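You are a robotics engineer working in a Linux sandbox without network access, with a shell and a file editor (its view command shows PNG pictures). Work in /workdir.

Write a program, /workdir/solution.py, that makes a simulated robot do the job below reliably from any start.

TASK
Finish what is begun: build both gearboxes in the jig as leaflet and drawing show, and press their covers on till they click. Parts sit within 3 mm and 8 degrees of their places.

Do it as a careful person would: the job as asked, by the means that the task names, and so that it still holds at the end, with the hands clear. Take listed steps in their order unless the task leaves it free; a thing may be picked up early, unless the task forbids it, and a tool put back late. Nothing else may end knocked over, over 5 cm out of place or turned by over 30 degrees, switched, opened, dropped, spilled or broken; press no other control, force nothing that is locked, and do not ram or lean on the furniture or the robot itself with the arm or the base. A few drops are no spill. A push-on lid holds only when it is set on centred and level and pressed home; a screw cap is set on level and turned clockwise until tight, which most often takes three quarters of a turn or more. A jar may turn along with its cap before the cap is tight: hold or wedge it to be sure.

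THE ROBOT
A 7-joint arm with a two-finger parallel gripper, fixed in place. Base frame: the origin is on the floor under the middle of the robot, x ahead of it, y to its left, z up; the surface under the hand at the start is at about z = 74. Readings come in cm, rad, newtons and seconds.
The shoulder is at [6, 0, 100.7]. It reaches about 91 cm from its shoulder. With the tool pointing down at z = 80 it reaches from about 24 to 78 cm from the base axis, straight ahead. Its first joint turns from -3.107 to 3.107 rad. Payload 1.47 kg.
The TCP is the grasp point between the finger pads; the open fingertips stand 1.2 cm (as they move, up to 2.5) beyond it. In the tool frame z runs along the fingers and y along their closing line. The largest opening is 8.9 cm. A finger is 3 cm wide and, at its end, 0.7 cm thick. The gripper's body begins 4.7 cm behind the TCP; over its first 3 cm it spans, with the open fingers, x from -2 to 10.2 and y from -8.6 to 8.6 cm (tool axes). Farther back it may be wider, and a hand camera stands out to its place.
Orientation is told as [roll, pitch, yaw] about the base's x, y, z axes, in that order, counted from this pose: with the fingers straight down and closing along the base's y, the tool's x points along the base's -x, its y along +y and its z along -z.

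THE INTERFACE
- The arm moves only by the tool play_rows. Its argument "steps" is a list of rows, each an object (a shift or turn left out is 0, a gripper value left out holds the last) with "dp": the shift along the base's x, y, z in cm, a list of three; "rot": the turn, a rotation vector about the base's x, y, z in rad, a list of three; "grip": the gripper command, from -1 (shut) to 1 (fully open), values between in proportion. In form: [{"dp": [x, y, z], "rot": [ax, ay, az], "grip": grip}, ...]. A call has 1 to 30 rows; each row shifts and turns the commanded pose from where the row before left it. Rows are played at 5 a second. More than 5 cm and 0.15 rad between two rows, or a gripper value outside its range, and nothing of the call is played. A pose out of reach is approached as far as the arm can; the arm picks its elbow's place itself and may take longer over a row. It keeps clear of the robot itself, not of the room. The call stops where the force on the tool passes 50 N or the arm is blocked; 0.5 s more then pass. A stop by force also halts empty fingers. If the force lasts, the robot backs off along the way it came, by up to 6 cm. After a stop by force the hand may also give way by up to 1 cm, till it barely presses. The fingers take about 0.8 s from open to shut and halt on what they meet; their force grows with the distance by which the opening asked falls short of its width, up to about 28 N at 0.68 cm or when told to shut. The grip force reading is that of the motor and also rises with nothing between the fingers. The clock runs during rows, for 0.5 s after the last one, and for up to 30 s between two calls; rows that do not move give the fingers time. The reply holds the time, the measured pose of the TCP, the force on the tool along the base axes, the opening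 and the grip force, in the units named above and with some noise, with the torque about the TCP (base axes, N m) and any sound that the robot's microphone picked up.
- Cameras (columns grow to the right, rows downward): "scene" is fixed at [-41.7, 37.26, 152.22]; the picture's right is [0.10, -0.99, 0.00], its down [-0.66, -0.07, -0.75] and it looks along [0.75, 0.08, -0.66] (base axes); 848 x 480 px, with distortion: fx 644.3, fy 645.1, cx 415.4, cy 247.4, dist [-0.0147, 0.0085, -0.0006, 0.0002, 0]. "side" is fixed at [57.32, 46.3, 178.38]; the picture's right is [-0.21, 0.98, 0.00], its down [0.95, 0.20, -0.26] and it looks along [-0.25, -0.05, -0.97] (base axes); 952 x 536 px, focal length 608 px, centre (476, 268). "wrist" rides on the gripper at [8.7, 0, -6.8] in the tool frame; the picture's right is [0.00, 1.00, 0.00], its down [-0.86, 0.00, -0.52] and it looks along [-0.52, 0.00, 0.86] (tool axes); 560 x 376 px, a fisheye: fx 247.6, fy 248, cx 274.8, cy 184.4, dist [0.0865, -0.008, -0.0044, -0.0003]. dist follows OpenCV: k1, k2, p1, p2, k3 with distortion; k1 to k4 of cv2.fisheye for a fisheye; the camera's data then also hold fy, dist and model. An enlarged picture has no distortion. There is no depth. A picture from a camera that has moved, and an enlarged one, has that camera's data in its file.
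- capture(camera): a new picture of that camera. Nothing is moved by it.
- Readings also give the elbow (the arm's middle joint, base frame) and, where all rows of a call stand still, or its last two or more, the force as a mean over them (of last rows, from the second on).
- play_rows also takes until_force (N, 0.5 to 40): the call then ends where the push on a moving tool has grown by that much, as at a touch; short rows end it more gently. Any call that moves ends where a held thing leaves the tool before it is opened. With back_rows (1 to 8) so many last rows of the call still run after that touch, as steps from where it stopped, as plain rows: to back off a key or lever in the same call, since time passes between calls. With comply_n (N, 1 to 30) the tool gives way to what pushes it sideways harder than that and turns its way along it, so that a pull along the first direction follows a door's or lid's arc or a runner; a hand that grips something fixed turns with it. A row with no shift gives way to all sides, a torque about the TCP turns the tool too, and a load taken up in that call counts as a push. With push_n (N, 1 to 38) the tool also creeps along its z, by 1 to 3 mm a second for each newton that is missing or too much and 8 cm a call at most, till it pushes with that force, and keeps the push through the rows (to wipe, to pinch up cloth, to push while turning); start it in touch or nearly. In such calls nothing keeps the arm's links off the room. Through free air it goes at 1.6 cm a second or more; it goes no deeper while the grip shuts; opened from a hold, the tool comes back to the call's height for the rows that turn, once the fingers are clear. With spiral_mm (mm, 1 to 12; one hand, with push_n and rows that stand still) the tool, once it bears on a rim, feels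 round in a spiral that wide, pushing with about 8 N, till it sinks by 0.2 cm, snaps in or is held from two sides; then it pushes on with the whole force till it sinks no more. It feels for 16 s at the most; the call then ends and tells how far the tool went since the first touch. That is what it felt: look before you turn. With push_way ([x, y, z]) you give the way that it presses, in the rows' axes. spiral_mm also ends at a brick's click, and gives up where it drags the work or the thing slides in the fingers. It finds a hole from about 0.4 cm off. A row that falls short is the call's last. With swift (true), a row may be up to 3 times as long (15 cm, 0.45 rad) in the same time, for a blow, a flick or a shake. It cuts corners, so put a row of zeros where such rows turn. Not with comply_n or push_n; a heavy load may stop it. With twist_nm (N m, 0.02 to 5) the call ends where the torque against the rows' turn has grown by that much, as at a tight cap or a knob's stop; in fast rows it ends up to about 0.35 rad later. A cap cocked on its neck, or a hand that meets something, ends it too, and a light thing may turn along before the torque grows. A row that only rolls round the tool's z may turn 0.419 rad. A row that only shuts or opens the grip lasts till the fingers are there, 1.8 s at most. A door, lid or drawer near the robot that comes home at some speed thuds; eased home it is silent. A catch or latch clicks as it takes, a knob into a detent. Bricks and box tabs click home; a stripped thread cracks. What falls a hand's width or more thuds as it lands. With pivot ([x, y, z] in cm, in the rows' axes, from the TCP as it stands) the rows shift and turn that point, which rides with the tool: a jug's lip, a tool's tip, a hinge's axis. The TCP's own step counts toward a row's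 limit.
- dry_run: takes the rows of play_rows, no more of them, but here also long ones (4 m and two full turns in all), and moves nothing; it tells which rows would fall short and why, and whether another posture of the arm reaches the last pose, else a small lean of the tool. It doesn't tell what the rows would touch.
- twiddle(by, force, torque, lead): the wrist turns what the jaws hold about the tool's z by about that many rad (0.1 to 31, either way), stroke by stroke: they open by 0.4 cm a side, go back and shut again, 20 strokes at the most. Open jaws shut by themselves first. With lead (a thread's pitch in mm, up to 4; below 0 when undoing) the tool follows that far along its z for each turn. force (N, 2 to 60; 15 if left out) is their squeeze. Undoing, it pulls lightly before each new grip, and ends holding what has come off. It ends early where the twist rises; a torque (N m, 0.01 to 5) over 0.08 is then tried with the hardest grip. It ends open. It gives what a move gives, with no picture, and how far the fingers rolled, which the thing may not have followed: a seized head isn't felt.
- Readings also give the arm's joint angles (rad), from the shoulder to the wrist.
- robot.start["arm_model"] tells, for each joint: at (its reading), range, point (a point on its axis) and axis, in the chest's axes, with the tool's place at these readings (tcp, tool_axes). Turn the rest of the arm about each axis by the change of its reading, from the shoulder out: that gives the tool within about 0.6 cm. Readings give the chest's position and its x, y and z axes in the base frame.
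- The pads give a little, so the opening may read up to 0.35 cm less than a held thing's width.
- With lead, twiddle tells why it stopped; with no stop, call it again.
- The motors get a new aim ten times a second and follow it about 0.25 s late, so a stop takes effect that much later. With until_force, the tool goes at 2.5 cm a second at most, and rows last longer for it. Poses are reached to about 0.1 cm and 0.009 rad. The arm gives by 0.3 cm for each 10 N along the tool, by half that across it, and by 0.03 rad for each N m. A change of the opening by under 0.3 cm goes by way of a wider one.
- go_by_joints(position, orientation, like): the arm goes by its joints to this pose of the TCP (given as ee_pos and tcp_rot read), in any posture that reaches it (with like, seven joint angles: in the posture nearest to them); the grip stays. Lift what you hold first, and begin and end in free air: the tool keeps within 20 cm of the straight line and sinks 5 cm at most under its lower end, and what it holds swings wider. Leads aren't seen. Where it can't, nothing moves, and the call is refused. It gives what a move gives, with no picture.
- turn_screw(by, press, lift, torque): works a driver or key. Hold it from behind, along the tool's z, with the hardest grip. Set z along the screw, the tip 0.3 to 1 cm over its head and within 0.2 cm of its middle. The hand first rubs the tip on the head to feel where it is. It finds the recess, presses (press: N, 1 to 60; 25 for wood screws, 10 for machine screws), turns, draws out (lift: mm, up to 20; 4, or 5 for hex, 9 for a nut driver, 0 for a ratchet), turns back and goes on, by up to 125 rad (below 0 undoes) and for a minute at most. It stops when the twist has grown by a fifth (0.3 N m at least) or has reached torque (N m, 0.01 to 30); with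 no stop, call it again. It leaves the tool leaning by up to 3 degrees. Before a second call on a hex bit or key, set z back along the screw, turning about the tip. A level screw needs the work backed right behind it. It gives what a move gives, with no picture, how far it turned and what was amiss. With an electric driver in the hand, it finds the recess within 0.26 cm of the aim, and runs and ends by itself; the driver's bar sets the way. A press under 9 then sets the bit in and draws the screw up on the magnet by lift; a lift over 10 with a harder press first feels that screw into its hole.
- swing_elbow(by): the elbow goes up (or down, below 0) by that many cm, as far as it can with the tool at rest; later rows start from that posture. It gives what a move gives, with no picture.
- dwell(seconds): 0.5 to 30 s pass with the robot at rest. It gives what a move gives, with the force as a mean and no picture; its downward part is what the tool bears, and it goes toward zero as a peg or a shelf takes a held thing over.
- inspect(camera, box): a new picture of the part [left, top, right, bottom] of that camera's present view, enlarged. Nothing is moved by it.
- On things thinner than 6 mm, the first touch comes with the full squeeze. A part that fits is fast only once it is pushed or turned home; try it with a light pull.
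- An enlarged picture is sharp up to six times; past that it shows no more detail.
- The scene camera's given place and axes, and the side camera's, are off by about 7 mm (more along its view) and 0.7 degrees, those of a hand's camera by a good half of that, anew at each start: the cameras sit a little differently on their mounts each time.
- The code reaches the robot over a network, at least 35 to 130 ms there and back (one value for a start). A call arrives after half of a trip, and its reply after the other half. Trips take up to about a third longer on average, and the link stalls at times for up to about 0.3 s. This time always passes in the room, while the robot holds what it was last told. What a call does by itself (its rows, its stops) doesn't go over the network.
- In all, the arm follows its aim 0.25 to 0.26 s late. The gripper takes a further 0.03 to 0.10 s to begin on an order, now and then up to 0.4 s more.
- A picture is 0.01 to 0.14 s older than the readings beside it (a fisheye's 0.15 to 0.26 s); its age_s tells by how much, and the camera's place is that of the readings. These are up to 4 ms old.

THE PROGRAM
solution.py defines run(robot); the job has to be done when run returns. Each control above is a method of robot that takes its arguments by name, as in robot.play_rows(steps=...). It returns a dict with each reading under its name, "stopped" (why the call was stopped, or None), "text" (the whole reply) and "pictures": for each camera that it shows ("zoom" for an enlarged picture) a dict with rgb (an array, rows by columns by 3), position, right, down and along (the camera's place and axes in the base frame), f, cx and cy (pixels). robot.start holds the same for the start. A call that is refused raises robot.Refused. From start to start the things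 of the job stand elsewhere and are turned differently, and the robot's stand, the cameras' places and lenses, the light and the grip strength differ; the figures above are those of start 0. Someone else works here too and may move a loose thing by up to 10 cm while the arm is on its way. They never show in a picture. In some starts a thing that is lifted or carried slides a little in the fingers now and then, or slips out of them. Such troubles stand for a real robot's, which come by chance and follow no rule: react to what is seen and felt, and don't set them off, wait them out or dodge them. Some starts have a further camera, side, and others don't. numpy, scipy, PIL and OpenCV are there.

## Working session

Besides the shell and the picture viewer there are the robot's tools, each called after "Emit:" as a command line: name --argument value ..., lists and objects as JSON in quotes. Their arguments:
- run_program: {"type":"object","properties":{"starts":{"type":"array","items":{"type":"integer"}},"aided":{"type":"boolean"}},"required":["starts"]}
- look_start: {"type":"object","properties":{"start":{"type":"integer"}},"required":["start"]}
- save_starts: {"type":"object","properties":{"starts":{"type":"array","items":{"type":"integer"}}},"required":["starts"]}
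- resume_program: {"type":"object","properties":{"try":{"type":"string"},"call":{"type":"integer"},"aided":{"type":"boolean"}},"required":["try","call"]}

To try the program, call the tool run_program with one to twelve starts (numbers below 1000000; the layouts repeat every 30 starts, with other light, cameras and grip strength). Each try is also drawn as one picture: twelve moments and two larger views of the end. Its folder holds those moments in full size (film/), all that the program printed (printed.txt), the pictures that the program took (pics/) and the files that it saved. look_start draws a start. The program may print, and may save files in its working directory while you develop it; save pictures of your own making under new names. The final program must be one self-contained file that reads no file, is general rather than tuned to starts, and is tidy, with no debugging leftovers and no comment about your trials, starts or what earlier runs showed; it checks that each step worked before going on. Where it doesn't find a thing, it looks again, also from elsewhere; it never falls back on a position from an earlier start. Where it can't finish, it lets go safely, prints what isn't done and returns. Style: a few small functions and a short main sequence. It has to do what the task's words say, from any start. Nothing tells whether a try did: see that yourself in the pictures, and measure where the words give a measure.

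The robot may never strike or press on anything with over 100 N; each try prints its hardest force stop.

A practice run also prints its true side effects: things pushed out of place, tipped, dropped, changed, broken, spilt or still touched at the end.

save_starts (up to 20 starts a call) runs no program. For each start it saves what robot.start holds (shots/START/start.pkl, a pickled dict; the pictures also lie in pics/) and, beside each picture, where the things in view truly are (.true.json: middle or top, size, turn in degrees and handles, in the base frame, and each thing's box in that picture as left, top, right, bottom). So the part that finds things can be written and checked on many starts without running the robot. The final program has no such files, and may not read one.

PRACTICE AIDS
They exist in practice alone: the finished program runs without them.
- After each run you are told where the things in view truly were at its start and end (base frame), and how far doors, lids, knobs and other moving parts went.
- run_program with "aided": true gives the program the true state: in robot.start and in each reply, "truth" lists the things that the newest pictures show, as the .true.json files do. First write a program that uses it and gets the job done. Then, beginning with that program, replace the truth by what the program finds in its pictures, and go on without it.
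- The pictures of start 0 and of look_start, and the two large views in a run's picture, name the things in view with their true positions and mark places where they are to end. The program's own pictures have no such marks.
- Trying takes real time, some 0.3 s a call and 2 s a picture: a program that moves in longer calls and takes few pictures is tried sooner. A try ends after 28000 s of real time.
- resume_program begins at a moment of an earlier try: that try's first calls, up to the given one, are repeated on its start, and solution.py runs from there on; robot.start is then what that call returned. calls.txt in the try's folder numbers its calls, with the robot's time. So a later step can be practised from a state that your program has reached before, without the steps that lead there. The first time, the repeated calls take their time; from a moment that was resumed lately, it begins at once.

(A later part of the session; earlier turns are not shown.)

```bash
cd /workdir; cat src/40_bench.py
```

```text
# ---------------------------------------------------------------- what is where on the bench

BOARD_SLOPE = 1 / np.tan(np.radians(19))
CORRIDOR_Y = -5.0
CAMERA = np.array([-8.7, 0, 6.8])
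SWEEPS = ((range(-9, 60, 21), -7), (range(-19, 70, 17), 0), (range(-14, 70, 19), -13))


def hand_points(opening, shut):
    """Points of the hand's underside, with all that the fingers sweep in shutting; the origin is at the tips."""
    pad = opening / 2
    side = np.vstack([box(np.linspace(-1.6, 1.6, 13), np.linspace(shut / 2, pad + 0.8, 8), (0, 0.3, 0.8, 1.5, 3)),
                      box((-0.9, 0, 0.9), (pad + 1.1, pad + 1.4), (0.85, 2.5, 4)), box((-0.6, 0.6), (pad + 4.2,), (7,)),
                      box((-3, 0, 3), (0, 5.1), (7.2, 10, 14)), box((-10.7, -7, 5.7), (0, 1.4), (9, 12.6)),
                      box((-6, 0, 6), (0, 6), (18, 24, 30))])
    return np.vstack([side, side * (1, -1, 1)])


def tilt(kind, pose):
    """How far the part is from lying as it does in its seat."""
    return abs(np.arcsin(pose.R[2, 1])) if kind.round else np.arccos(np.clip(pose.R[2, 2], -1, 1))


def tidied(kind, pose):
    """Of the poses in which the part looks the same, the most upright."""
    if kind.round:
        return Pose.of(*pose.p, roll=np.arcsin(pose.R[2, 1]), yaw=np.arctan2(-pose.R[0, 1], pose.R[1, 1]))
    return pose @ Pose.of(roll=np.pi) if kind in (MOTOR, COVER) and pose.R[2, 2] < 0 else pose


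def resting_heights(kind):
    return TABLE_Z - kind.shape.corners[:, 2].min() + np.array([0, TRAY_TOP])


class Bench:
    """Knows where things lie and how high they stand, and brings the hand there."""

    def __init__(self, hand):
        self.hand, self.tray = hand, calibrate(hand)
        self.plan = Sheet(self.tray @ Pose.of(20, -2), (130, 60), 0.1)
        self.forks = [self.tray @ fork for fork in FORKS]
        self.jig, self.parts = None, []
        views = []
        for xs, y in SWEEPS:
            views += self.sweep(xs, y)
            self.map_table(views)
            sights = self.read_from_afar(views)
            self.jig = spot(sights, JIG, [Pose.of(yaw=yaw) for yaw in np.radians(range(-90, 90, 15))], TABLE_Z)
            if self.jig:
                break
        else:
            raise Trouble("the jig wasn't found")
        self.housings = [self.find_housing(self.jig @ pocket) for pocket in POCKETS]
        self.list_parts(sights)

    def list_parts(self, sights):
        """Notes roughly where the parts lie: the wheels and pawls in the forks, the rest on the table."""
        wheels = [kind for kind in 2 * LEAFLET_ORDER if kind.on_axle]
        ways = [[max((fork, fork @ FLIP), key=lambda pose: match(sights, kind.shape, pose)) for fork in self.forks]
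                for kind in wheels]
        scores = [[likeness(sights, kind.shape, pose) for pose in poses] for kind, poses in zip(wheels, ways)]
        self.parts = [Part(wheels[n], ways[n][fork]) for n, fork in zip(*linear_sum_assignment(scores, maximize=True))]
        for shape, pose in self.others(None) + [(HOUSING, housing) for housing in self.housings]:
            account_for(sights, shape, pose)
        for kind in (COVER, COVER, MOTOR, MOTOR, RACK, RACK):
            pose = spot(sights, kind.shape, turns(), resting_heights(kind)[0])
            if pose:
                account_for(sights, kind.shape, pose)
            self.parts.append(Part(kind, pose or self.jig, lost=pose is None))

    def others(self, part):
        """The shapes and poses of the jig and of the other parts whose places are known."""
        things = [(other.kind.shape, other.pose) for other in self.parts if other is not part and not other.lost]
        return things + [(JIG, self.jig)] * bool(self.jig)

    # -- room and ways

    def map_table(self, views):
        """Notes the table's colour and outline, and the boards that lean at its back."""
        strip = Sheet(self.tray @ Pose.of(0, -11), (20, 8), 0.2)
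        colours = np.vstack([view.sample(strip.points).reshape(-1, 3) for view in views])
        self.table_colour = np.median(colours[colours.any(1)], 0)
        wood = paper = False
        for view in views:
            sight = Sight(view, self.plan, self.table_colour)
            wood, paper = wood | (sight["table"] > 0), paper | (sight["white"] > 0)
        wood = ndimage.binary_opening(wood, np.ones((5, 60)))
        table = cv2.fillConvexPoly(np.zeros(wood.shape, np.uint8), cv2.convexHull(max(outlines(wood), key=len)), 1)
        paper = ndimage.binary_opening(paper, iterations=2) & (self.tray.inverse()(self.plan.points)[..., 1] > 0)
        labels, _ = ndimage.label(paper)
        paper &= np.bincount(labels.ravel())[labels] * self.plan.step ** 2 > 15
        depth = np.cumsum(ndimage.binary_opening(np.maximum.accumulate(paper), np.ones((1, 25))), 0)
        self.ground = np.float32(TABLE_Z + depth * self.plan.step * BOARD_SLOPE)
        self.on_table = (table > 0) & ~ndimage.binary_dilation(depth, iterations=2)

    def relief(self, part):
        """The height of the highest other thing over each cell of the plan."""
        heights = np.zeros_like(self.ground)
        pieces = [pose(piece) for shape, pose in [(TRAY, self.tray), *self.others(part)] for piece in shape.pieces]
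        for piece in sorted(pieces, key=lambda piece: piece[:, 2].max()):
            cv2.fillConvexPoly(heights, cv2.convexHull(self.plan.cells(piece).round().astype(np.int32)), piece[:, 2].max())
        return np.maximum(heights, self.ground)

    def headroom(self, points, heights):
        return (points[:, 2] - self.plan.read(heights, points)).min()

    def travel(self, goal, height=CRUISE_Z):
        """Goes over everything to above goal; it turns, and passes the boards, only well in front of them."""
        hand = self.hand
        ends = [pose.at_height(max(height, pose.p[2])) for pose in (hand.aim, goal)]
        depths = [self.tray.inverse()(pose.p)[1] for pose in ends]
        if abs(wrist_yaw(goal) - hand.yaw) > 0.3 or max(depths) > 3.5 and np.linalg.norm(ends[0].p - ends[1].p) > 10:
            ends[1:1] = [pose.shifted(min(0, CORRIDOR_Y - y) * self.tray.R[:, 1]) for pose, y in zip(ends, depths)]
        return hand.go(*ends)

    def travel_empty(self, goal):
        """The same for an empty hand, whose arm is first put in a good posture."""
        hand = self.hand
        if abs(hand.reading["joint angles"][2]) > 0.7:
            self.travel(self.tray @ Pose.of(np.clip(self.tray.inverse()(hand.aim.p)[0], 0, 35), -10, 16))
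            hand.unwind()
        return self.travel(goal)

    def viewpoints(self, target, height, angles):
        """Hand poses that show the target at these angles (ahead, aside) from under the camera."""
        body = hand_points(self.hand.opening + 1, 0) - 3 * UP
        eyes = [height * np.r_[-np.tan(np.radians(pair)), 1] for pair in angles]
        for lean, rise, turn in itertools.product((0, 0.2, 0.4, 0.6), (1, 1.3), sorted(range(-6, 6), key=abs)):
            frame = leaning(target, lean) @ Pose.of(yaw=self.hand.yaw + turn * np.pi / 6)
            poses = [frame @ Pose(rise * eye - CAMERA) for eye in eyes]
            if all(in_reach(pose) and self.headroom(pose(body), self.ground) > 2.5 for pose in poses):
                return poses
        return []

    # -- looking

    def sweep(self, xs, y):
        """Pictures of the table from high up, two at each of these places along it."""
        views = []
        for x in xs:
            poses = [leaning(self.tray((x, y, 0)), lean) @ Pose.of(z=20, yaw=self.tray.yaw) for lean in (0, 0.15, 0.3)]
            for pose in [pose for pose in poses if in_reach(pose)][:1]:
                self.travel_empty(pose)
                views += [self.hand.zoom(pose(box((-14, 10), span, (-20,))), rest=span[0] < -9) for span in ((-22, 2), (-2, 22))]
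        return views

    def read(self, view, sheet, things=()):
        """The view as a sight in which the boards, the floor and these things are accounted for."""
        sight = Sight(view, sheet, self.table_colour)
        rays = sheet.points - sight.eye
        sight.free &= self.plan.read(self.on_table, sight.eye + rays * (TABLE_Z - sight.eye[2]) / rays[..., 2:])
        for shape, pose in things:
            sight.account_for(shape, pose)
        return sight

    def read_from_afar(self, views, things=()):
        return [self.read(view, Sheet(Pose(view.middle(TABLE_Z + 1), self.tray.R), (34, 34), 0.1), things) for view in views]

    def close_up(self, target, sheet, height):
        """Three enlarged pictures of the sheet, from round the target."""
        views = []
        for pose in self.viewpoints(target, height, ((3, 0), (24, 21), (24, -21))):
            self.hand.go(pose) if views else self.travel_empty(pose)
            views.append(self.hand.zoom(sheet.points[::20, ::20].reshape(-1, 3)))
        return views

    def fit_housing(self, views, guesses):
        """The housing's pose, if the views show it clearly."""
        sheet = Sheet(guesses[0].shifted(JIG_TOP * UP), (14, 5), 0.03)
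        sights = [self.read(view, sheet, [(part.kind.shape, part.pose) for part in self.parts
                                          if part.kind is RACK and not part.lost]) for view in views]
        pose = best_fit(sights, HOUSING, guesses, FLAT)
        return by_edges(views, pose) if likeness(sights, HOUSING, pose) > 0.3 else None

    def find_housing(self, pocket):
        sheet = Sheet(pocket.shifted(JIG_TOP * UP), (14, 5), 0.03)
        for height in (15, 18):
            pose = self.fit_housing(self.close_up(sheet.frame.p, sheet, height), [pocket, pocket @ FLIP])
            if pose:
                return pose
        raise Trouble("a housing wasn't found in the jig")

    def measure(self, sights, part, guess, least):
        """The part's pose in close sights: near the guess if it lies there, or else any; None if it isn't seen."""
        kind, shape = part.kind, part.kind.shape
        if not part.lost:
            pose = best_fit(sights, shape, [best_fit(sights, shape, [guess, guess @ FLIP], FLAT)], FREE)
            pose = tidied(kind, pose)
            if tilt(kind, pose) < 0.3 and abs(pose.p[2] - guess.p[2]) < 0.45 and likeness(sights, shape, pose) > 1.4 * least:
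                return pose
        guesses = [sights[0].scan(shape, way)[1] for way in turns(kind.rolls, kind.pitches)]
        guesses = [pose.at_height(TABLE_Z + z) for pose in guesses for z in np.arange(0.5, 3.6, 0.5)]
        pose = tidied(kind, best_fit(sights, shape, guesses, FREE))
        floor = TABLE_Z + 1.1 * (np.abs(self.jig.inverse()(pose.p)[:2]) < (6, 4)).all()
        return pose if likeness(sights, shape, pose) > least and pose.p[2] > floor + 0.05 else None

    def at_rest(self, sights, kind, pose):
        """The pose made exact, if the part lies in a fork or flat on the table or the tray."""
        if kind.on_axle:
            for fork in (fork @ flip for fork in self.forks for flip in (Pose(), FLIP)):
                miss = (fork.inverse() @ pose).minus(Pose())
                if (np.abs(miss) < (0.15, 0.7, 0.17, 0.15, 0.1, 0.1)).all():
                    return fork @ Pose.of(y=miss[1])
            return pose
        level = best_fit(sights, kind.shape, [Pose.of(*pose.p[:2], z, yaw=pose.yaw) for z in resting_heights(kind)], FLAT)
        return level if match(sights, kind.shape, level) > 0.93 * match(sights, kind.shape, pose) else pose

    def examine(self, part, guess):
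        """Looks closely for the part where it is guessed to be, and at a housing under it; tells whether it is there."""
        kind, reach = part.kind, part.kind.shape.radius + 1.7
        under = [n for n, housing in enumerate(self.housings) if (np.abs(housing.inverse()(guess.p)[:2]) < (7, 2.2)).all()]
        sheet = Sheet(Pose(guess.p, self.tray.R), (2 * reach, 2 * reach), 0.03)
        shown = Sheet(self.housings[under[0]].shifted(JIG_TOP * UP), (14, 7), 0.03) if under else sheet
        views = self.close_up(guess.p, shown, 11 + 0.8 * reach)
        sights = [self.read(view, sheet, self.others(part)) for view in views]
        pose = self.measure(sights, part, guess, 0.15 if under else 0.3) if views else None
        if pose is None:
            return False
        part.pose, part.lost = pose if under else self.at_rest(sights, kind, pose), False
        for n in under:
            self.housings[n] = self.fit_housing(views, [self.housings[n]]) or self.housings[n]
        return True

    def find(self, part):
        """Finds the part: where it was last, else near there, else anywhere on the table."""
        if not part.lost and self.examine(part, part.pose):
            return
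        part.lost, kind = True, part.kind
        x, y, _ = self.tray.inverse()(part.pose.p)
        for xs, y in (([x + 2], min(y, 0)), *SWEEPS):
            sights = self.read_from_afar(self.sweep(xs, y), self.others(part))
            for _ in range(3 * bool(sights)):
                guess = spot(sights, kind.shape, turns(kind.rolls[::2], kind.pitches[::4], 30), TABLE_Z + 1)
                if guess is None:
                    break
                if self.examine(part, guess):
                    return
                account_for(sights, kind.shape, guess)
        raise Trouble(f"a {kind.name} wasn't found")
```

```bash
cd /workdir; cat src/50_plan.py src/60_job.py
```

```text
# ---------------------------------------------------------------- choosing how to grip

APPROACH_GAP, RELEASE_GAP, SQUEEZE = 1.0, 0.6, 0.5
RELEASE_Z = TABLE_Z + JIG_TOP + 0.08


@dataclass
class Move:
    """Where the fingertips take a part and let it go, how wide it is there, and where it is to end."""
    pick: Pose
    release: Pose
    width: float
    goal: Pose
    rough: bool = False    # the part may turn in the fingers as they shut


def tool_at(tips, width):
    return tips.backed(tip_depth(max(width, 1.6)))


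def room(bench, tips, width, gap, heights):
    """How far the hand is above things with its tips there; very negative if it can't get there."""
    if not in_reach(tool_at(tips, width)):
        return -np.inf
    return bench.headroom(tips(hand_points(width + gap, width)), heights)


def seating_move(bench, part, seat):
    """The move straight to the seat, if the part lies level and there is room for its usual grip."""
    kind, heights = part.kind, bench.relief(part)
    holds = [Pose.of(*kind.tips, yaw=flip) for flip in (0, np.pi)] if tilt(kind, part.pose) < 0.1 else []
    for hold in sorted(holds, key=lambda hold: sum(abs(wrist_yaw(end @ hold) - wrist_yaw(bench.tray)) for end in (part.pose, seat))):
        pick, release = part.pose @ hold, seat @ hold
        release = release.at_height(max(release.p[2], RELEASE_Z))
        if room(bench, pick, kind.width, APPROACH_GAP, heights) > 0.05 < room(bench, release, kind.width, RELEASE_GAP, bench.ground):
            return Move(pick, release, kind.width, seat)
    return None


def pinches(part, cloud, axes, pitches):
    """The cost, the tips' pose and the width of each way to pinch the part along one of these axes."""
    stride = max(0.2, part.kind.shape.radius / 10)
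    for axis, pitch in itertools.product(axes, np.radians(pitches)):
        ahead = np.cross(axis, UP) / np.hypot(*axis[:2])
        frame = Pose(part.pose.p, np.c_[ahead, axis, np.cross(ahead, axis)]) @ Pose.of(pitch=pitch)
        x, y, z = (frame.inverse() @ part.pose)(cloud).T
        for shift, tip in itertools.product(np.arange(x.min() - 1.2, x.max() + 1.2, stride), np.arange(z.min(), z.max(), 0.1)):
            inside = np.minimum(1.5 - np.abs(x - shift), z - tip)
            if inside.max() > 0.2:
                low, high = y[inside > -0.1].min(), y[inside > -0.1].max()
                depth = min(inside[y < low + 0.02].max(), inside[y > high - 0.02].max())
                if depth > 0.2 and high - low < 7:
                    cost = 3 * max(0, 0.5 - depth) + 0.3 * abs(pitch) + 0.1 * abs(shift) + 0.4 * (high - low < 0.6)
                    yield cost, frame @ Pose((shift, (low + high) / 2, tip)), high - low


def clear_place(bench, part, heights):
    """The nearest place on the bare table, in easy reach, with room all round the part."""
    space = ndimage.distance_transform_edt(bench.on_table & (heights <= TABLE_Z)) * bench.plan.step
    points = bench.plan.points
    span = np.linalg.norm(points - SHOULDER, axis=2)
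    costs = (np.linalg.norm(points - part.pose.p, axis=2) + 10 * np.maximum(0, part.kind.shape.radius + 4 - space)
             + 99 * ((span < 45) | (span > 65) | (bench.tray.inverse()(points)[..., 1] > CORRIDOR_Y)))
    return points.reshape(-1, 3)[costs.argmin()]


def set_downs(bench, part, cloud, hold, width, heights, place, forks):
    """The cost and the tips' pose for setting the held part down as level as can be: in a fork, or at the place."""
    kind = part.kind
    for pitch in sorted(np.radians(range(-60, 61, 5)), key=lambda pitch: tilt(kind, Pose.of(pitch=pitch) @ hold) + 0.1 * abs(pitch)):
        lying = Pose.of(pitch=pitch) @ hold
        for fork in forks if tilt(kind, lying) < 0.12 else []:
            turned = Pose.of(pitch=pitch, yaw=fork.yaw - lying.yaw)
            tips = turned.shifted(fork.p - turned(hold.p))
            drop = max(0.05, 0.1 - room(bench, tips, width, RELEASE_GAP, heights))
            if drop < 0.4:
                yield drop + 0.3 * abs(pitch), tips.shifted(drop * UP)
                return
        for yaw in ((part.pose @ hold.inverse()).yaw, bearing(Pose(place)) - np.pi):
            turned = Pose.of(pitch=pitch, yaw=yaw)
            tips = turned.shifted(place - turned(hold.p) * (1, 1, 0) - (lying(cloud)[:, 2].min() - 0.05) * UP)
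            drop = max(0, 0.1 - room(bench, tips, width, RELEASE_GAP, heights))
            if drop < 0.6:
                yield 2 * kind.on_axle + 2 * tilt(kind, lying) + drop + 0.3 * abs(pitch), tips.shifted(drop * UP)
                return


def staging_move(bench, part, chance):
    """The best move that brings an awkward part to where, and nearer to how, its usual grip needs it."""
    shape, heights = part.kind.shape, bench.relief(part)
    cloud = np.vstack([filled(piece, shape.radius / 12) for piece in shape.pieces])
    place, best = clear_place(bench, part, heights), (np.inf, None)
    forks = [fork @ flip for fork in sorted(bench.forks, key=lambda fork: np.linalg.norm(fork.p - part.pose.p))
             if part.kind.on_axle and bench.plan.read(heights, fork.p) < fork.p[2] for flip in (Pose(), FLIP)]
    own_axes = [axis for axis in (*part.pose.R.T, *-part.pose.R.T) if abs(axis[2]) < 0.3]
    any_axes = [(bench.tray @ way).R[:, 1] for way in turns(step=15)]
    for rough, axes, pitches in ((False, own_axes, range(-45, 46, 15)), (True, any_axes, (0, -25, 25))):
        ways = [(cost + chance(), *rest) for cost, *rest in pinches(part, cloud, axes, pitches)]
        for cost, pick, width in sorted(ways, key=lambda way: way[0]):
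            if cost < best[0] and room(bench, pick, width, APPROACH_GAP, heights) > 0.05:
                hold = pick.inverse() @ part.pose
                for extra, release in set_downs(bench, part, cloud, hold, width, heights, place, forks[:4 * (not rough)]):
                    if cost + extra < best[0]:
                        best = (cost + extra, Move(pick, release, width, release @ hold, rough))
        if best[1]:
            return best[1]
    return None


# ---------------------------------------------------------------- the job

def holds(hand, move):
    return max(0.1, 0 if move.rough else move.width - 0.35) < hand.width < move.width + 0.3


def withdraw(hand, opening):
    """Opens, and draws the fingers straight out."""
    hand.open_to(opening)
    hand.go(hand.aim.backed(1.5), step=0.6)


def pick(bench, move, height):
    """Grips the part; gives the tool's pose for letting it go, or None if the fingers didn't close on it."""
    hand, grasp = bench.hand, tool_at(move.pick, move.width)
    hand.opening = move.width + APPROACH_GAP
    if bench.travel(grasp.backed(2.2), height) and hand.go(grasp.backed(2.2)) and hand.feel_to(grasp, 6):
        hand.settle(grasp, (0.1, 0.06, 0.05))
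        miss = (grasp.inverse() @ hand.pose).p
        hand.open_to(0.0 if move.rough else max(0.0, move.width - SQUEEZE), rows=5)
        if holds(hand, move):
            return tool_at(move.release, move.width) @ Pose.of(x=miss[0])
    withdraw(hand, move.width + APPROACH_GAP)
    return None


def carry(bench, part, move, to_seat):
    """Makes the move, and notes where the part should now be."""
    hand, height = bench.hand, CRUISE_Z + (0 if to_seat else part.kind.shape.radius / 2)
    release = pick(bench, move, height)
    if release is None:
        return
    arrived = (hand.go(hand.aim.shifted(1.2 * UP), step=0.5) and bench.travel(release, height)
               and hand.go(release.shifted(1.2 * UP)))
    if arrived and holds(hand, move):
        above = release.shifted(0.8 * UP * (part.kind is COVER or not to_seat))
        if hand.feel_to(above, 5):
            hand.settle(above, (0.025, 0.03, 0.05) if part.kind.on_axle else (0.05, 0.04, 0.06))
        if above.p[2] > release.p[2]:
            hand.feel_to(release, 5, step=0.15)
    part.pose = move.goal
    if np.linalg.norm((hand.pose.p - release.p)[:2]) > 0.5:
        part.pose, part.lost = hand.pose, True
        if holds(hand, move):
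            hand.feel_to(hand.aim.at_height(TABLE_Z + 2.7), 4)
    hand.open_to(move.width + RELEASE_GAP)
    if to_seat and part.kind.on_axle and not part.lost and abs(hand.pose.p[2] - release.p[2]) < 0.15:
        hand.open_to(move.width - 0.2)
    withdraw(hand, move.width + RELEASE_GAP)


def fingertips_on(bench, frame):
    """The tool's pose with its fingertips at the frame, the handier way round."""
    tools = [(frame @ flip).backed(tip_depth(bench.hand.opening)) for flip in (Pose(), FLIP)]
    return min(tools, key=lambda tool: abs(wrist_yaw(tool) - bench.hand.yaw) + 9 * (not in_reach(tool)))


def feel_height(bench, frame):
    """How far above the frame the fingertips are held up, when they are told to go a little below it."""
    hand, tool = bench.hand, fingertips_on(bench, frame)
    bench.travel(tool, tool.p[2] + 1.2)
    hand.go(tool.shifted(0.6 * UP))
    hand.go(tool.shifted(-0.15 * UP), step=0.15)
    return hand.pose.p[2] - tool.p[2]


def rub_in(bench, part, n):
    """Rubs a motor or an axle that may have caught on an edge toward its seat; tells whether it then feels down."""
    hand, housing, x = bench.hand, bench.housings[n], part.kind.seat[0]
    off = housing.inverse()(part.pose.p)[0] - x
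    if part.kind.on_axle:
        hand.opening, top, strokes = 1.55, Pose.of(x + 1, 0, JIG_TOP), np.copysign(0.5, off) * np.array([1, -1, 1])
    else:
        hand.opening, top, strokes = 0.4, Pose.of(x, 0, JIG_TOP + 0.6), np.copysign(0.25, off - 0.15) * np.array([1, -1])
    path = [fingertips_on(bench, housing @ top @ Pose.of(stroke, 0, 0.08)) for stroke in strokes]
    start = path[0].shifted(0.5 * UP)
    if not (bench.travel_empty(start) and hand.go(start.shifted(UP)) and hand.feel_to(start, 5) and hand.settle(start, 0.05)):
        return False
    hand.go(*path, step=0.1)
    height = feel_height(bench, housing @ top)
    hand.opening = 1.55
    return height - feel_height(bench, housing @ Pose.of(3.7, 0, JIG_TOP)) < 0.09


def press_home(bench, seat, heard):
    """Presses on the cover with the fingertips; tells whether it has clicked and lies at its height."""
    hand = bench.hand
    hand.opening = 0.8
    for x, force in ((-0.5, 12), (-3.5, 20), (3.5, 20), (-0.5, 30)):
        top = fingertips_on(bench, seat @ Pose.of(x, 0, 0.5))
        bench.travel(top, top.p[2] + 1.5)
        hand.go(top.shifted(0.7 * UP))
        hand.feel_to(top.shifted(-1.5 * UP), force, step=0.12)
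        gap = hand.pose.p[2] - top.p[2]
        hand.go(top.shifted(1.5 * UP))
        if abs(gap) < 0.15 and any("snap" in sound or "click" in sound for sound in hand.sounds[heard:]):
            return True
    return False


def is_seated(part, seat):
    """Whether both ends of the part, or of its axle, are plainly down where they belong."""
    lying = seat.inverse() @ part.pose
    ends = np.outer((1, -1), (0, 1.1, 0) if part.kind.on_axle else (1.5, 0, 0))
    misses = lying(ends) - ends
    along, up = {MOTOR: (0.1, 0.08), RACK: (0.25, 0.2), COVER: (0.25, 0.2)}.get(part.kind, (0.12, 0.15))
    return (np.abs(misses) < (along, 0.2, 0.4)).all() and misses[:, 2].max() < up and tilt(part.kind, lying) < 0.3


def is_nearly_seated(part, seat):
    """Whether the part is a motor or a wheel that lies in its seat or on the edges round it."""
    miss = (seat.inverse() @ part.pose).minus(Pose())
    return part.kind not in (RACK, COVER) and (np.abs(miss) < (0.6, 0.4, 0.5, 0.3, 0.5, 0.4)).all()


def install(bench, part, n):
    """Brings the part to its seat in housing n, and makes sure that it sits there."""
    rng, heard, rubs, felt_down = np.random.default_rng(0), len(bench.hand.sounds), 0, False
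    for attempt in range(ATTEMPTS):
        seat = bench.housings[n] @ Pose(part.kind.seat)
        if part.kind is COVER and not part.lost and is_seated(part, seat):
            if press_home(bench, seat, heard):
                return
            move = None
        else:
            bench.find(part)
            seat = bench.housings[n] @ Pose(part.kind.seat)
            if part.kind is not COVER and is_seated(part, seat) or felt_down and is_nearly_seated(part, seat):
                return
            if is_nearly_seated(part, seat) and rubs < 3:
                rubs, felt_down = rubs + 1, rub_in(bench, part, n)
                continue
            move = seating_move(bench, part, seat)
        aside = None if move else staging_move(bench, part, lambda: rng.random() * 0.1 * attempt)
        if move or aside:
            carry(bench, part, move or aside, to_seat=bool(move))
            rubs, felt_down = 0, False
    raise Trouble(f"a {part.kind.name} couldn't be brought to its seat")


def run(robot):
    hand = Hand(robot)
    hand.opening = 3.0
    steps = [(kind, n) for kind in LEAFLET_ORDER for n in range(len(POCKETS))]
    try:
        bench = Bench(hand)
        while steps:
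            kind, n = steps[0]
            install(bench, [part for part in bench.parts if part.kind is kind][n], n)
            steps.pop(0)
        print("Both gearboxes are built, and their covers have clicked on.")
    except (Trouble, robot.Refused) as trouble:
        print(f"Stopped, as {trouble}. Not done:", ", ".join(f"{kind.name} {n + 1}" for kind, n in steps))
    hand.go(hand.aim.at_height(max(hand.aim.p[2], TABLE_Z + 18)))
```

```bash
cd /workdir; cat dev/hooks.py dev/rec.py dev/mk.sh dev/ed.py dev/brief.py dev/firsts.py dev/exp_drop.py; ls runs | tail -30
```

```text
import time as _time
np.set_printoptions(precision=2, suppress=True, linewidth=200)
_NAME = {'motor': 'can motor', 'rack': 'slide rack', 'cover': 'housing cover'}
_R = [None]
def L(*a): _R[0].log(*a)
def _truth(name, p):
    T = [t for t in getattr(_R[0], 'lastpic', {}).get('truth', []) if t['name'] == _NAME.get(name, name)] if 'lastpic' in _R[0].__dict__ else []
    return min(T, key=lambda t: np.linalg.norm(np.array(t['centre']) - p)) if T else None
def _wrap(owner, name, after=None, before=None):
    f = owner[name] if isinstance(owner, dict) else getattr(owner, name)
    def g(*a, **k):
        if before: before(*a, **k)
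        t = _time.process_time(); r = f(*a, **k)
        if after: after(r, _time.process_time() - t, *a, **k)
        return r
    owner.__setitem__(name, g) if isinstance(owner, dict) else setattr(owner, name, g)
def _pp(b, p): return f"{b.jig.inverse()(p.p)} y{np.degrees(wrapped(p.yaw - b.jig.yaw)):.0f}"
def _state(b):
    import pickle
    P = lambda p: (p.p, p.R)
    d = dict(fix=P(b.hand.fix), tray=P(b.tray), jig=P(b.jig), housings=[P(h) for h in getattr(b, 'housings', [])], parts=[(p.kind.name, P(p.pose), p.lost) for p in b.parts], colour=b.table_colour, n=_R[0].n)
    return d
def _dump(kind, b, **k):
    import pickle
    with open('states.pkl', 'ab') as f: pickle.dump(dict(kind=kind, **_state(b), **k), f)
def _a_meas(r, t, b, sights, part, guess, least):
    if r is None: L('  measure', part.kind.name, 'NONE', f'{t:.0f}s'); return
    tr = _truth(part.kind.name, r.p)
    L('  measure', part.kind.name, _pp(b, r), f'tilt {np.degrees(tilt(part.kind, r)):.0f} like {likeness(sights, part.kind.shape, r):.2f} {t:.0f}s',
      *([f"err {np.linalg.norm(r.p - tr['centre']):.1f} z{tr['centre'][2] - 74:.1f} t{tr['tilt']}"] if tr else []))
def _b_exam(b, part, guess):
    _R[0].tag = 'examine ' + part.kind.name; _dump('examine', b, part=b.parts.index(part), guess=(guess.p, guess.R))
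    if part.lost: L('  EXAMINE lost', part.kind.name, _pp(b, guess))
def _a_house(r, t, b, views, guesses):
    tr = _truth('housing half', guesses[0].p)
    if r is None: L('  HOUSING none'); return
    L('  housing', _pp(b, r), f'{np.degrees(wrapped(r.yaw - b.tray.yaw)):.1f}', *([f"err {((r.p - tr['centre']) @ r.R)[:2]}"] if tr else []))
def _b_sweep(b, xs, y): _R[0].tag = 'sweep'; L('SWEEP' if b.parts else 'sweep', np.round(list(xs)), round(y))
def _a_list(r, t, b, sights):
    import pickle
    pickle.dump((b.ground, b.on_table), open('ground.pkl', 'wb')) if False else np.savez_compressed('ground.npz', ground=b.ground, on_table=b.on_table)
    L('parts', f'{t:.0f}s', ' | '.join(f"{p.kind.name[:4]} {'LOST' if p.lost else np.round(b.jig.inverse()(p.pose.p)[:2], 1)}" for p in b.parts))
def _att(p): return np.degrees(Rotation.from_matrix(p.R).as_euler('xyz')).round()
def _b_carry(b, part, move, to_seat):
    _R[0].tag = 'carry'; _dump('carry', b, part=b.parts.index(part))
    if not to_seat: L('STAGE', part.kind.name, 'ROUGH' * move.rough, f'w {move.width:.2f} pick', _pp(b, move.pick), _att(move.pick)[:2], 'release', _pp(b, move.release), _att(move.release)[:2], f'tilt {np.degrees(tilt(part.kind, move.goal)):.0f}')
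def _a_carry(r, t, b, part, move, to_seat):
    if part.lost: L('  DROPPED', part.kind.name, _pp(b, part.pose))
def _a_pick(r, t, b, move, height):
    if r is None: L('  PICK FAILED', b.hand.width, move.width)
def _a_seated(r, t, part, seat):
    m = part.pose.minus(seat)
    if np.linalg.norm(m[:3]) < 1.5: L('  seated' if r else '  NOT SEATED', part.kind.name, m[:3] @ seat.R, np.degrees(m[3:] @ seat.R).round())
def _a_stage(r, t, b, part, chance):
    if r is None: L('NO MOVE', part.kind.name)
    if t > 10: L('  staging took', round(t))
_wrap(Bench, 'measure', _a_meas); _wrap(Bench, 'examine', before=_b_exam); _wrap(Bench, 'fit_housing', _a_house)
_wrap(Bench, 'sweep', before=_b_sweep); _wrap(Bench, 'list_parts', _a_list)
_wrap(Bench, 'find_housing', before=lambda b, p: (setattr(_R[0], 'tag', 'housing'), _dump('housing', b, pocket=(p.p, p.R))))
_wrap(Hand, 'unwind', lambda r, t, h: L('  unwind', h.reading['joint angles']))
_wrap(Hand, 'settle', lambda r, t, h, g, *a: None if r else L('  SETTLE failed', h.pose.minus(g)))
_G = globals()
_wrap(_G, 'carry', _a_carry, _b_carry); _wrap(_G, 'pick', _a_pick); _wrap(_G, 'is_seated', _a_seated); _wrap(_G, 'staging_move', _a_stage)
_wrap(_G, 'install', before=lambda b, part, n: L('install', part.kind.name, n))
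_wrap(_G, 'press_home', lambda r, t, b, s, h: L('  pressed' if r else '  PRESS FAILED', b.hand.sounds[h:]))
_run = run
def run(robot):
    _R[0] = Recorder(robot); _R[0].tag = 'cal'
    try: _run(_R[0])
    finally: L('end', round(_time.process_time()))
_wrap(_G, 'rub_in', lambda r, t, b, part, n: L('  RUB', r, _HT[-2:]), lambda b, part, n: _dump('rub', b))
_HT = []
_wrap(_G, 'feel_height', lambda r, t, b, f: _HT.append(round(float(r), 2)))


class Recorder:
    def __init__(s, robot):
        import pickle, time
        s.r, s.start, s.Refused, s.n = robot, robot.start, robot.Refused, 0
        s.f = open('rec.pkl', 'wb'); s.pickle = pickle; s.tag = ''; s.out = open('log.txt', 'w'); s.last = robot.start
    def log(s, *a): print(f'[{s.n} {s.last.get("time", 0):.0f}s]', *a, file=s.out, flush=True)
    def __getattr__(s, name):
        def call(**k):
            r = getattr(s.r, name)(**k); s.n += 1
            if 'ee_pos' in r: s.last = r
            if r.get('pictures'): s.lastpic = r
            d = {a: b for a, b in r.items() if a != 'pictures'}
            pics = {c: {a: b for a, b in p.items() if a != 'rgb'} for c, p in r.get('pictures', {}).items()}
            s.pickle.dump(dict(n=s.n, name=name, args=k, reply=d, pics=pics, tag=s.tag, pose=(s.last['ee_pos'], s.last['tcp_rot'], s.last['grip_width'])), s.f); s.f.flush()
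            if name == 'play_rows' and (r['stopped'] or 'heard' in r['text'] or 'out of reach' in r['text']):
                s.log('   #', r['stopped'], 'OUT OF REACH' * ('out of reach' in r['text']), [l for l in r['text'].splitlines() if 'heard' in l], r['ee_pos'], r['grip_width'])
            return r
        return call
cd /workdir; cat src/*.py dev/rec.py dev/hooks.py "$@" > solution.py; python3 -c "import solution"
def sub(f,a,b):
    f='/workdir/src/'+f; s=open(f).read(); assert s.count(a)==1,(f,s.count(a),a); open(f,'w').write(s.replace(a,b))
def between(f,a,b,new):
    f='/workdir/src/'+f; s=open(f).read(); i=s.index(a); j=s.index(b,i) if b else len(s); open(f,'w').write(s[:i]+new+s[j:])
"""one line per step, only with the unusual things"""
import sys,re
for run in sys.argv[1:]:
    try: T=open(run+'/log.txt').read().splitlines()
    except OSError: print(run,'no log'); continue
    out=[]; cur=None
    for l in T:
        n=re.match(r'\[(\d+) (\d+)s\] *(.*)',l)
        if not n: continue
        k,t,x=n.groups()
        if x.startswith('install'): cur=[x[8:12].strip()+x[-1]]; out.append(cur); continue
        if cur is None:
            if 'LOST' in x or 'none' in x or x.startswith('#'): out.append(['init:',k,x[:60] if 'LOST' not in x else 'LOST '+' '.join(re.findall(r'(\w+) +LOST',x))])
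            continue
        if x.startswith('STAGE'): cur.append(f"{k}:stage{'R'*('ROUGH' in x)}")
        elif x.startswith('RUB'): cur.append(f"{k}:rub{x[4]}{x[x.index('['):].replace(' ','')}")
        elif x.startswith('SWEEP'): cur.append(f'{k}:sweep')
        elif x.startswith('#'):
            if 'OUT OF' in x: cur.append(f'{k}:REACH')
            elif 'blocked' in x or '50 N' in x or 'passed' in x: cur.append(f'{k}:BLOCK')
            elif 'as much as was asked' in x and 'snap' not in x: cur.append(f'{k}:touch')
            elif 'thud' in x: cur.append(f'{k}:thud')
        else:
            for w in ('DROPPED','NO MOVE','PICK FAILED','NONE','SETTLE','PRESS FAILED','HOUSING none'):
                if w in x: cur.append(f'{k}:{w}')
            e=re.search(r'err (\d+\.\d) ',x)
            if e and 'measure' in x and float(e[1])>.35: cur.append(f'{k}:ERR{e[1]}')
    print('==',run[5:],T[-1],open(run+'/printed.txt').read()[:60].strip())
    print('   ',' | '.join(' '.join(c[:22]) for c in out if len(c)>1))
import sys,re
for run in sys.argv[1:]:
    L=open(run+'/log.txt').read().splitlines(); cur=None; out=[]
    for i,l in enumerate(L):
        if '] install' in l: cur=l.split('install ')[1]; seen=False
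        elif cur and not seen and ('seated' in l.lower()):
            seen=True; meas=[x for x in L[max(0,i-3):i] if 'measure' in x][-1:]
            t=re.search(r'z(\d\.\d) t(\d+)',meas[0]) if meas else None
            if 'NOT' in l or '-v' in sys.argv: out.append(f"   {l.split()[0]} {cur}: {l[l.index('[',3):]} {t.group(0) if t else ''}")
    print(run,sum('] install' in l for l in L)); print('\n'.join(out))


def run(robot):
    np.set_printoptions(precision=2, suppress=True, linewidth=200)
    import pickle
    truth = robot.start['truth']; robot = Recorder(robot); h = Hand(robot); L = robot.log
    misfit, tray = min((spot_tray(View(p)) for p in robot.start['pictures'].values()), key=lambda x: x[0])
    h.opening = 3.0
    h.go(Pose((tray @ Pose.of(0, -5)).at_height(h.pose.p[2]).p), tray @ Pose.of(3, -2, 18))
    robot.tag = 'first'; misfit, tray = spot_tray(h.look()); V = []; robot.tag = 'cal'
    for yaw, s in ((np.pi, -1), (0, 1)):
        h.go(Pose(tray((8, -8, 14)), h.aim.R), tray @ Pose.of(8, -8, 14, yaw=yaw))
        for U in (-8.8 * s, 8.8 * s):
            for d, z in ((0, 11), (6, 7)):
                h.go(tray @ Pose.of(U + s * d, -1, z, yaw=yaw)); V.append(h.zoom(tray(block(1.5, 11.5, .6, .6, x=U))))
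    h.fix, tray = solve_mount(V, tray); pickle.dump((h.fix.p, h.fix.R, tray.p, tray.R), open('cal.pkl', 'wb'))
    robot.tag = 'over'
    for x in (-12, 10, 32, 50): h.go(tray @ Pose.of(x, -8, 18)); h.look()
    def views(c, tag):
        robot.tag = tag
        for x, y, z in ((8.7, 0, 5.5), (1, 0, 6), (6, -7, 5.5)):
            h.go(Pose(c, tray.R) @ Pose.of(x, y, z)); h.zoom(c + block(3, 3, -1, 1))
    rng = np.random.default_rng(int(tray.p[0] * 100))
    W = list(zip(('crown wheel', 'stop pawl', 'step wheel', 'cam wheel'), (-6.6, -2.2, 2.2, 6.6)))
    for name, u in W: views(tray((u, -2.5, 1.6)), 'fork ' + name)
    jig = tray @ Pose.of(21.38, -3.54)
    spots = [tray((-4.4, -.5, 0)), tray((4.5, 0, 0)), tray((12, -1, 0)), tray((-3, -8, 0)), tray((5, -8, 0)), jig((-2, 2.2, 0)), jig((1, -2, 0)), jig((-4, 0, 0))]
    jobs = [(n, u, v) for n, u in W for v in (-2.5, 2.5)]; order = rng.permutation(8)
    for (name, u, v), k in zip(jobs, order):
        g = tray @ Pose.of(u, v, 1.6 - .5 + 2.49); h.opening = 3
        h.go(g.at_height(83), g.shifted(UP)); h.go(g, step=.5, until_force=6); h.settle(g)
        h.opening = 1.8; h.play([h.row()] * 5); h.go(g.shifted(UP), step=.5); h.go(g.at_height(80.5))
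        a = Pose(spots[k], tray.R).at_height(80.5); rows = h.rows_to(a, 3); h.opening = 2.8
        rows[-1]['grip'] = h.row()['grip']; h.play(rows + [h.row()] * 5); h.go(a.at_height(88)); robot.tag = 'where'; h.look()
        T = [t for t in robot.lastpic['truth'] if t['name'] == name]
        if not T: L(name, k, 'not seen'); continue
        t = min(T, key=lambda t: np.linalg.norm(np.array(t['centre'][:2]) - a.p[:2]))
        L(name, k, tray.inverse()(spots[k]), '->', tray.inverse()(t['centre']), 'yaw', t['yaw'] - round(np.degrees(tray.yaw)), 'tilt', t['tilt'])
        views(np.array(t['centre']), 'drop ' + name)
011_start5
011_start7
011_start8
011_start9
012_start10
012_start15
012_start7
013_start24
013_start27
013_start9
014_start13
014_start19
014_start2
014_start4
015_start2
016_start0
017_start0
017_start2
018_start2
019_start0
020_start0
020_start1
020_start10
020_start15
020_start16
020_start22
020_start3
020_start4
020_start6
020_start7
```

View /workdir/start0/pics/000_scene.png

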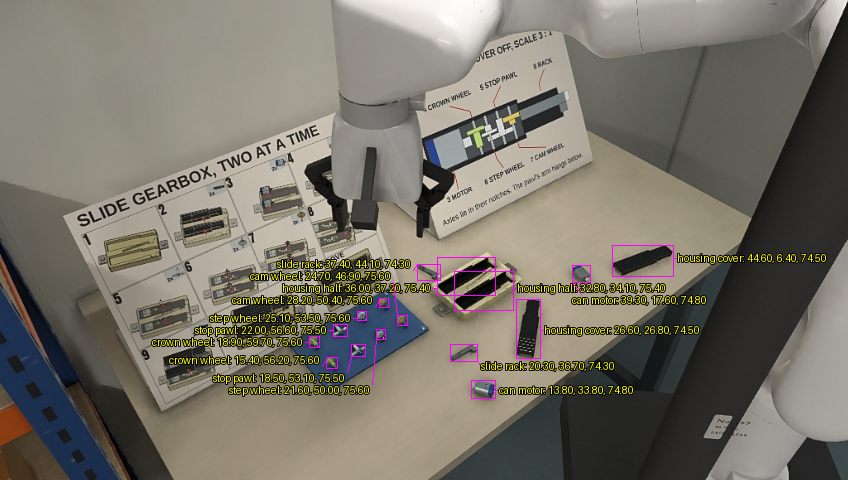

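```bash
cd /workdir; for r in runs/020_*; do echo -n "$r: "; grep -o 'RUB.*' $r/log.txt | tr '\n' ' '; echo; done; python3 dev/firsts.py runs/020_*; cat dev/rel.py dev/ld.py dev/st.py
```

```text
runs/020_start0: RUB True [0.01, 0.04] RUB True [0.01, 0.02] RUB False [0.18, 0.01] RUB False [0.17, 0.02] RUB False [0.15, 0.02] RUB False [0.17, 0.03] RUB False [0.14, 0.02] RUB False [0.18, 0.01] RUB True [0.02, 0.02] RUB True [0.02, 0.01] 
runs/020_start1: 
runs/020_start10: RUB False [] RUB True [0.04, 0.02] RUB True [0.02, 0.02] RUB True [0.03, 0.02] 
runs/020_start15: RUB True [0.03, 0.01] RUB True [0.02, 0.0] RUB True [0.02, 0.03] RUB True [0.01, 0.02] RUB True [0.01, 0.02] RUB True [0.02, 0.01] RUB True [0.01, 0.02] 
runs/020_start16: RUB True [0.0, 0.02] RUB True [-0.01, 0.0] RUB True [0.03, 0.03] 
runs/020_start22: 
runs/020_start3: RUB True [0.01, 0.02] RUB False [0.16, 0.02] RUB False [0.14, 0.01] RUB False [0.18, 0.01] 
runs/020_start4: 
runs/020_start6: 
runs/020_start7: RUB False [0.54, 0.01] RUB False [0.61, 0.03] RUB False [0.4, 0.04] 
runs/020_start0 11
   [98 motor 0: [-0.1  -0.06 -0.07] [-3. -2. -0.] z1.9 t0
   [147 motor 1: [-0.05 -0.03  0.33] [ -6. -16.   0.] z2.3 t16
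   [234 crown wheel 1: [-0.09 -0.07  0.33] [ -1.   0. -17.] z2.1 t90
   [546 step wheel 0: [-0.04 -0.01  0.19] [ 2. -0. -0.] z1.8 t90
   [601 step wheel 1: [-0.04 -0.05  0.15] [-10.   0.  -3.] z1.8 t90
   [763 rack 0: [-0.08 -0.14  0.22] [11.  4.  4.] z1.4 t0
runs/020_start1 2

runs/020_start10 11
   [95 motor 0: [ 0.08 -0.08  0.47] [-17. -11.  -3.] z2.4 t23
   [270 crown wheel 0: [-0.22  0.04  0.35] [-1. -0.  1.] z2.1 t90
   [408 stop pawl 1: [-0.   -0.04  0.13] [ 1. -0. -0.] z1.7 t90
   [461 step wheel 0: [ 0.04 -0.11  0.11] [-4.  0. -2.] z1.8 t90
   [629 rack 0: [0.04 0.09 0.28] [ 8. -0.  3.] z1.7 t90
runs/020_start15 14
   [165 motor 0: [0.04 0.05 0.35] [ 85. -14.  14.] z2.3 t16
   [413 crown wheel 1: [-0.02 -0.    0.12] [-2.  0. -1.] z1.8 t90
   [472 stop pawl 0: [-0.04  0.07  0.23] [ 3. -7. -0.] z1.7 t90
   [532 stop pawl 1: [-0.01  0.03  0.16] [ 0. -1. -1.] z1.7 t90
   [584 step wheel 0: [-0.    0.03  0.11] [-5.  0. -1.] z1.8 t90
   [636 step wheel 1: [-0.03 -0.03  0.2 ] [-10.   0.  -5.] z1.8 t90
   [696 cam wheel 0: [-0.04  0.09  0.22] [-8.  0. -5.] z2.0 t97
runs/020_start16 14
   [133 motor 0: [-0.14 -0.   -0.02] [-0.  0.  0.] z1.9 t0
   [200 motor 1: [-0.01  0.02  0.38] [ 86. -14.  12.] z2.3 t16
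   [441 step wheel 0: [-0.03  0.06  0.14] [1. 0. 0.] z1.8 t90
runs/020_start22 2

runs/020_start3 14
   [285 crown wheel 1: [0.7  0.12 0.32] [-1. -0.  1.] z2.1 t90
   [399 stop pawl 1: [0.02 0.02 0.12] [-3.  1.  0.] z1.7 t90
   [553 cam wheel 1: [0.09 0.07 0.24] [-8. -0.  6.] z2.0 t97
runs/020_start4 2

runs/020_start6 1

runs/020_start7 1
   [106 motor 0: [ 0.03 -0.01  0.38] [ 88. -14.  14.] z2.3 t16
# release pose of each seating carry relative to the housing (as believed before, and measured after)
import sys; sys.path.insert(0,'/workdir/dev')
from st import *
m=mod()
for run in sys.argv[1:]:
    R=load(run); S=states(run); print(run)
    for i,s in enumerate(S[:-2]):
        if s['kind']!='carry': continue
        b=bench(m,run,s); part=b.parts[s['part']]
        if not part.kind.on_axle: continue
        C=[r for r in R if s['n']<r['n']<=S[i+1]['n'] and r['name']=='play_rows']
        g=[round((r['args']['steps'][-1]['grip']+1)*4.45,2) for r in C]
        if 1.7 not in g or 2.0 not in g: continue
        k=g.index(2.0); P=lambda r:m.Pose.of(*r['reply']['ee_pos'],*r['reply']['tcp_rot'])
        n=int(np.argmin([abs(h.inverse()(P(C[k]).p)[1]) for h in b.housings])); after=m.Pose(*S[i+2]['housings'][n]); before=b.housings[n]
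        pk=part.pose.inverse()(P(C[g.index(1.7)]).p); seat=lambda h:(h@m.Pose(part.kind.seat)).inverse()
        T=near(views(m,R,S[i+1])[1],part.kind.name,P(C[k]).p); H=near(views(m,R,S[i+1])[1],'housing half',before.p+[0,0,1.4])
        print(f"  {C[k]['n']} {part.kind.name[:4]}{n} pick",pk-[0,0,1.94],'rel',seat(before)(P(C[k-2]).p)-[pk[0],0,2.75],'open',seat(before)(P(C[k-1]).p)[:2]-[pk[0],0],'h moved',before.inverse()(after.p)[:2],'htruth',before.inverse()(H['centre'])[:2],'w',C[k]['reply']['grip_width'],'z',round(T['centre'][2]-74,1),T['tilt'],'MISS'*(T['centre'][2]>75.85))
import pickle,glob,json,cv2,numpy as np,os
def load(run):
    R=[]
    with open(run+'/rec.pkl','rb') as f:
        while True:
            try: R.append(pickle.load(f))
            except EOFError: break
    files=[x for x in sorted(glob.glob(run+'/pics/*.png'),key=lambda x:int(os.path.basename(x).split('_')[0])) if not os.path.basename(x).startswith('000_')]
    k=len(files)-sum(len(r['pics']) for r in R)
    for r in R:
        for c,p in r['pics'].items():
            r['file']=files[k]; k+=1; r['pic']=Lazy(p); r['pic'].file=r['file']
    return R
class Lazy(dict):
    def __missing__(s,k):
        if k!='rgb': raise KeyError(k)
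        s[k]=cv2.imread(s.file)[...,::-1].copy(); return s[k]
def mod():
    import types
    m=types.ModuleType('m'); src=''.join(open(f).read() for f in sorted(glob.glob('/workdir/src/*.py')))
    open('/tmp/all.py','w').write(src); exec(compile(src,'/tmp/all.py','exec'),m.__dict__); return m
import sys; sys.path.insert(0,'/workdir/dev')
from ld import *; from mont import mont; from ov import *
np.set_printoptions(precision=2,suppress=True,linewidth=200)
def states(run):
    S=[]
    with open(run+'/states.pkl','rb') as f:
        while True:
            try: S.append(pickle.load(f))
            except EOFError: return S
def bench(m,run,s):
    P=lambda a:m.Pose(*a); K={k.name:k for k in m.LEAFLET_ORDER}
    b=m.Bench.__new__(m.Bench); b.tray=P(s['tray']); b.jig=P(s['jig']); b.housings=[P(h) for h in s['housings']]
    b.plan=m.Sheet(b.tray@m.Pose.of(20,-2),(130,60),.1); b.forks=[b.tray@f for f in m.FORKS]; b.table_colour=s['colour']
    b.parts=[m.Part(K[n],P(p),l) for n,p,l in s['parts']]; g=np.load(run+'/ground.npz'); b.ground=g['ground']; b.on_table=g['on_table']; b.fix=P(s['fix']); return b
def views(m,R,s,k=3):
    P=[r for r in R if 'file' in r and r['n']>s['n']][:k]; return [m.View(r['pic'],m.Pose(*s['fix'])) for r in P],(P[-1]['reply'].get('truth') if P else None)
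NAME={'motor':'can motor','rack':'slide rack','cover':'housing cover'}
def near(T,name,p):
    c=[t for t in T if t['name']==NAME.get(name,name)]; return min(c,key=lambda t:np.linalg.norm(np.array(t['centre'])-p)) if c else None
```

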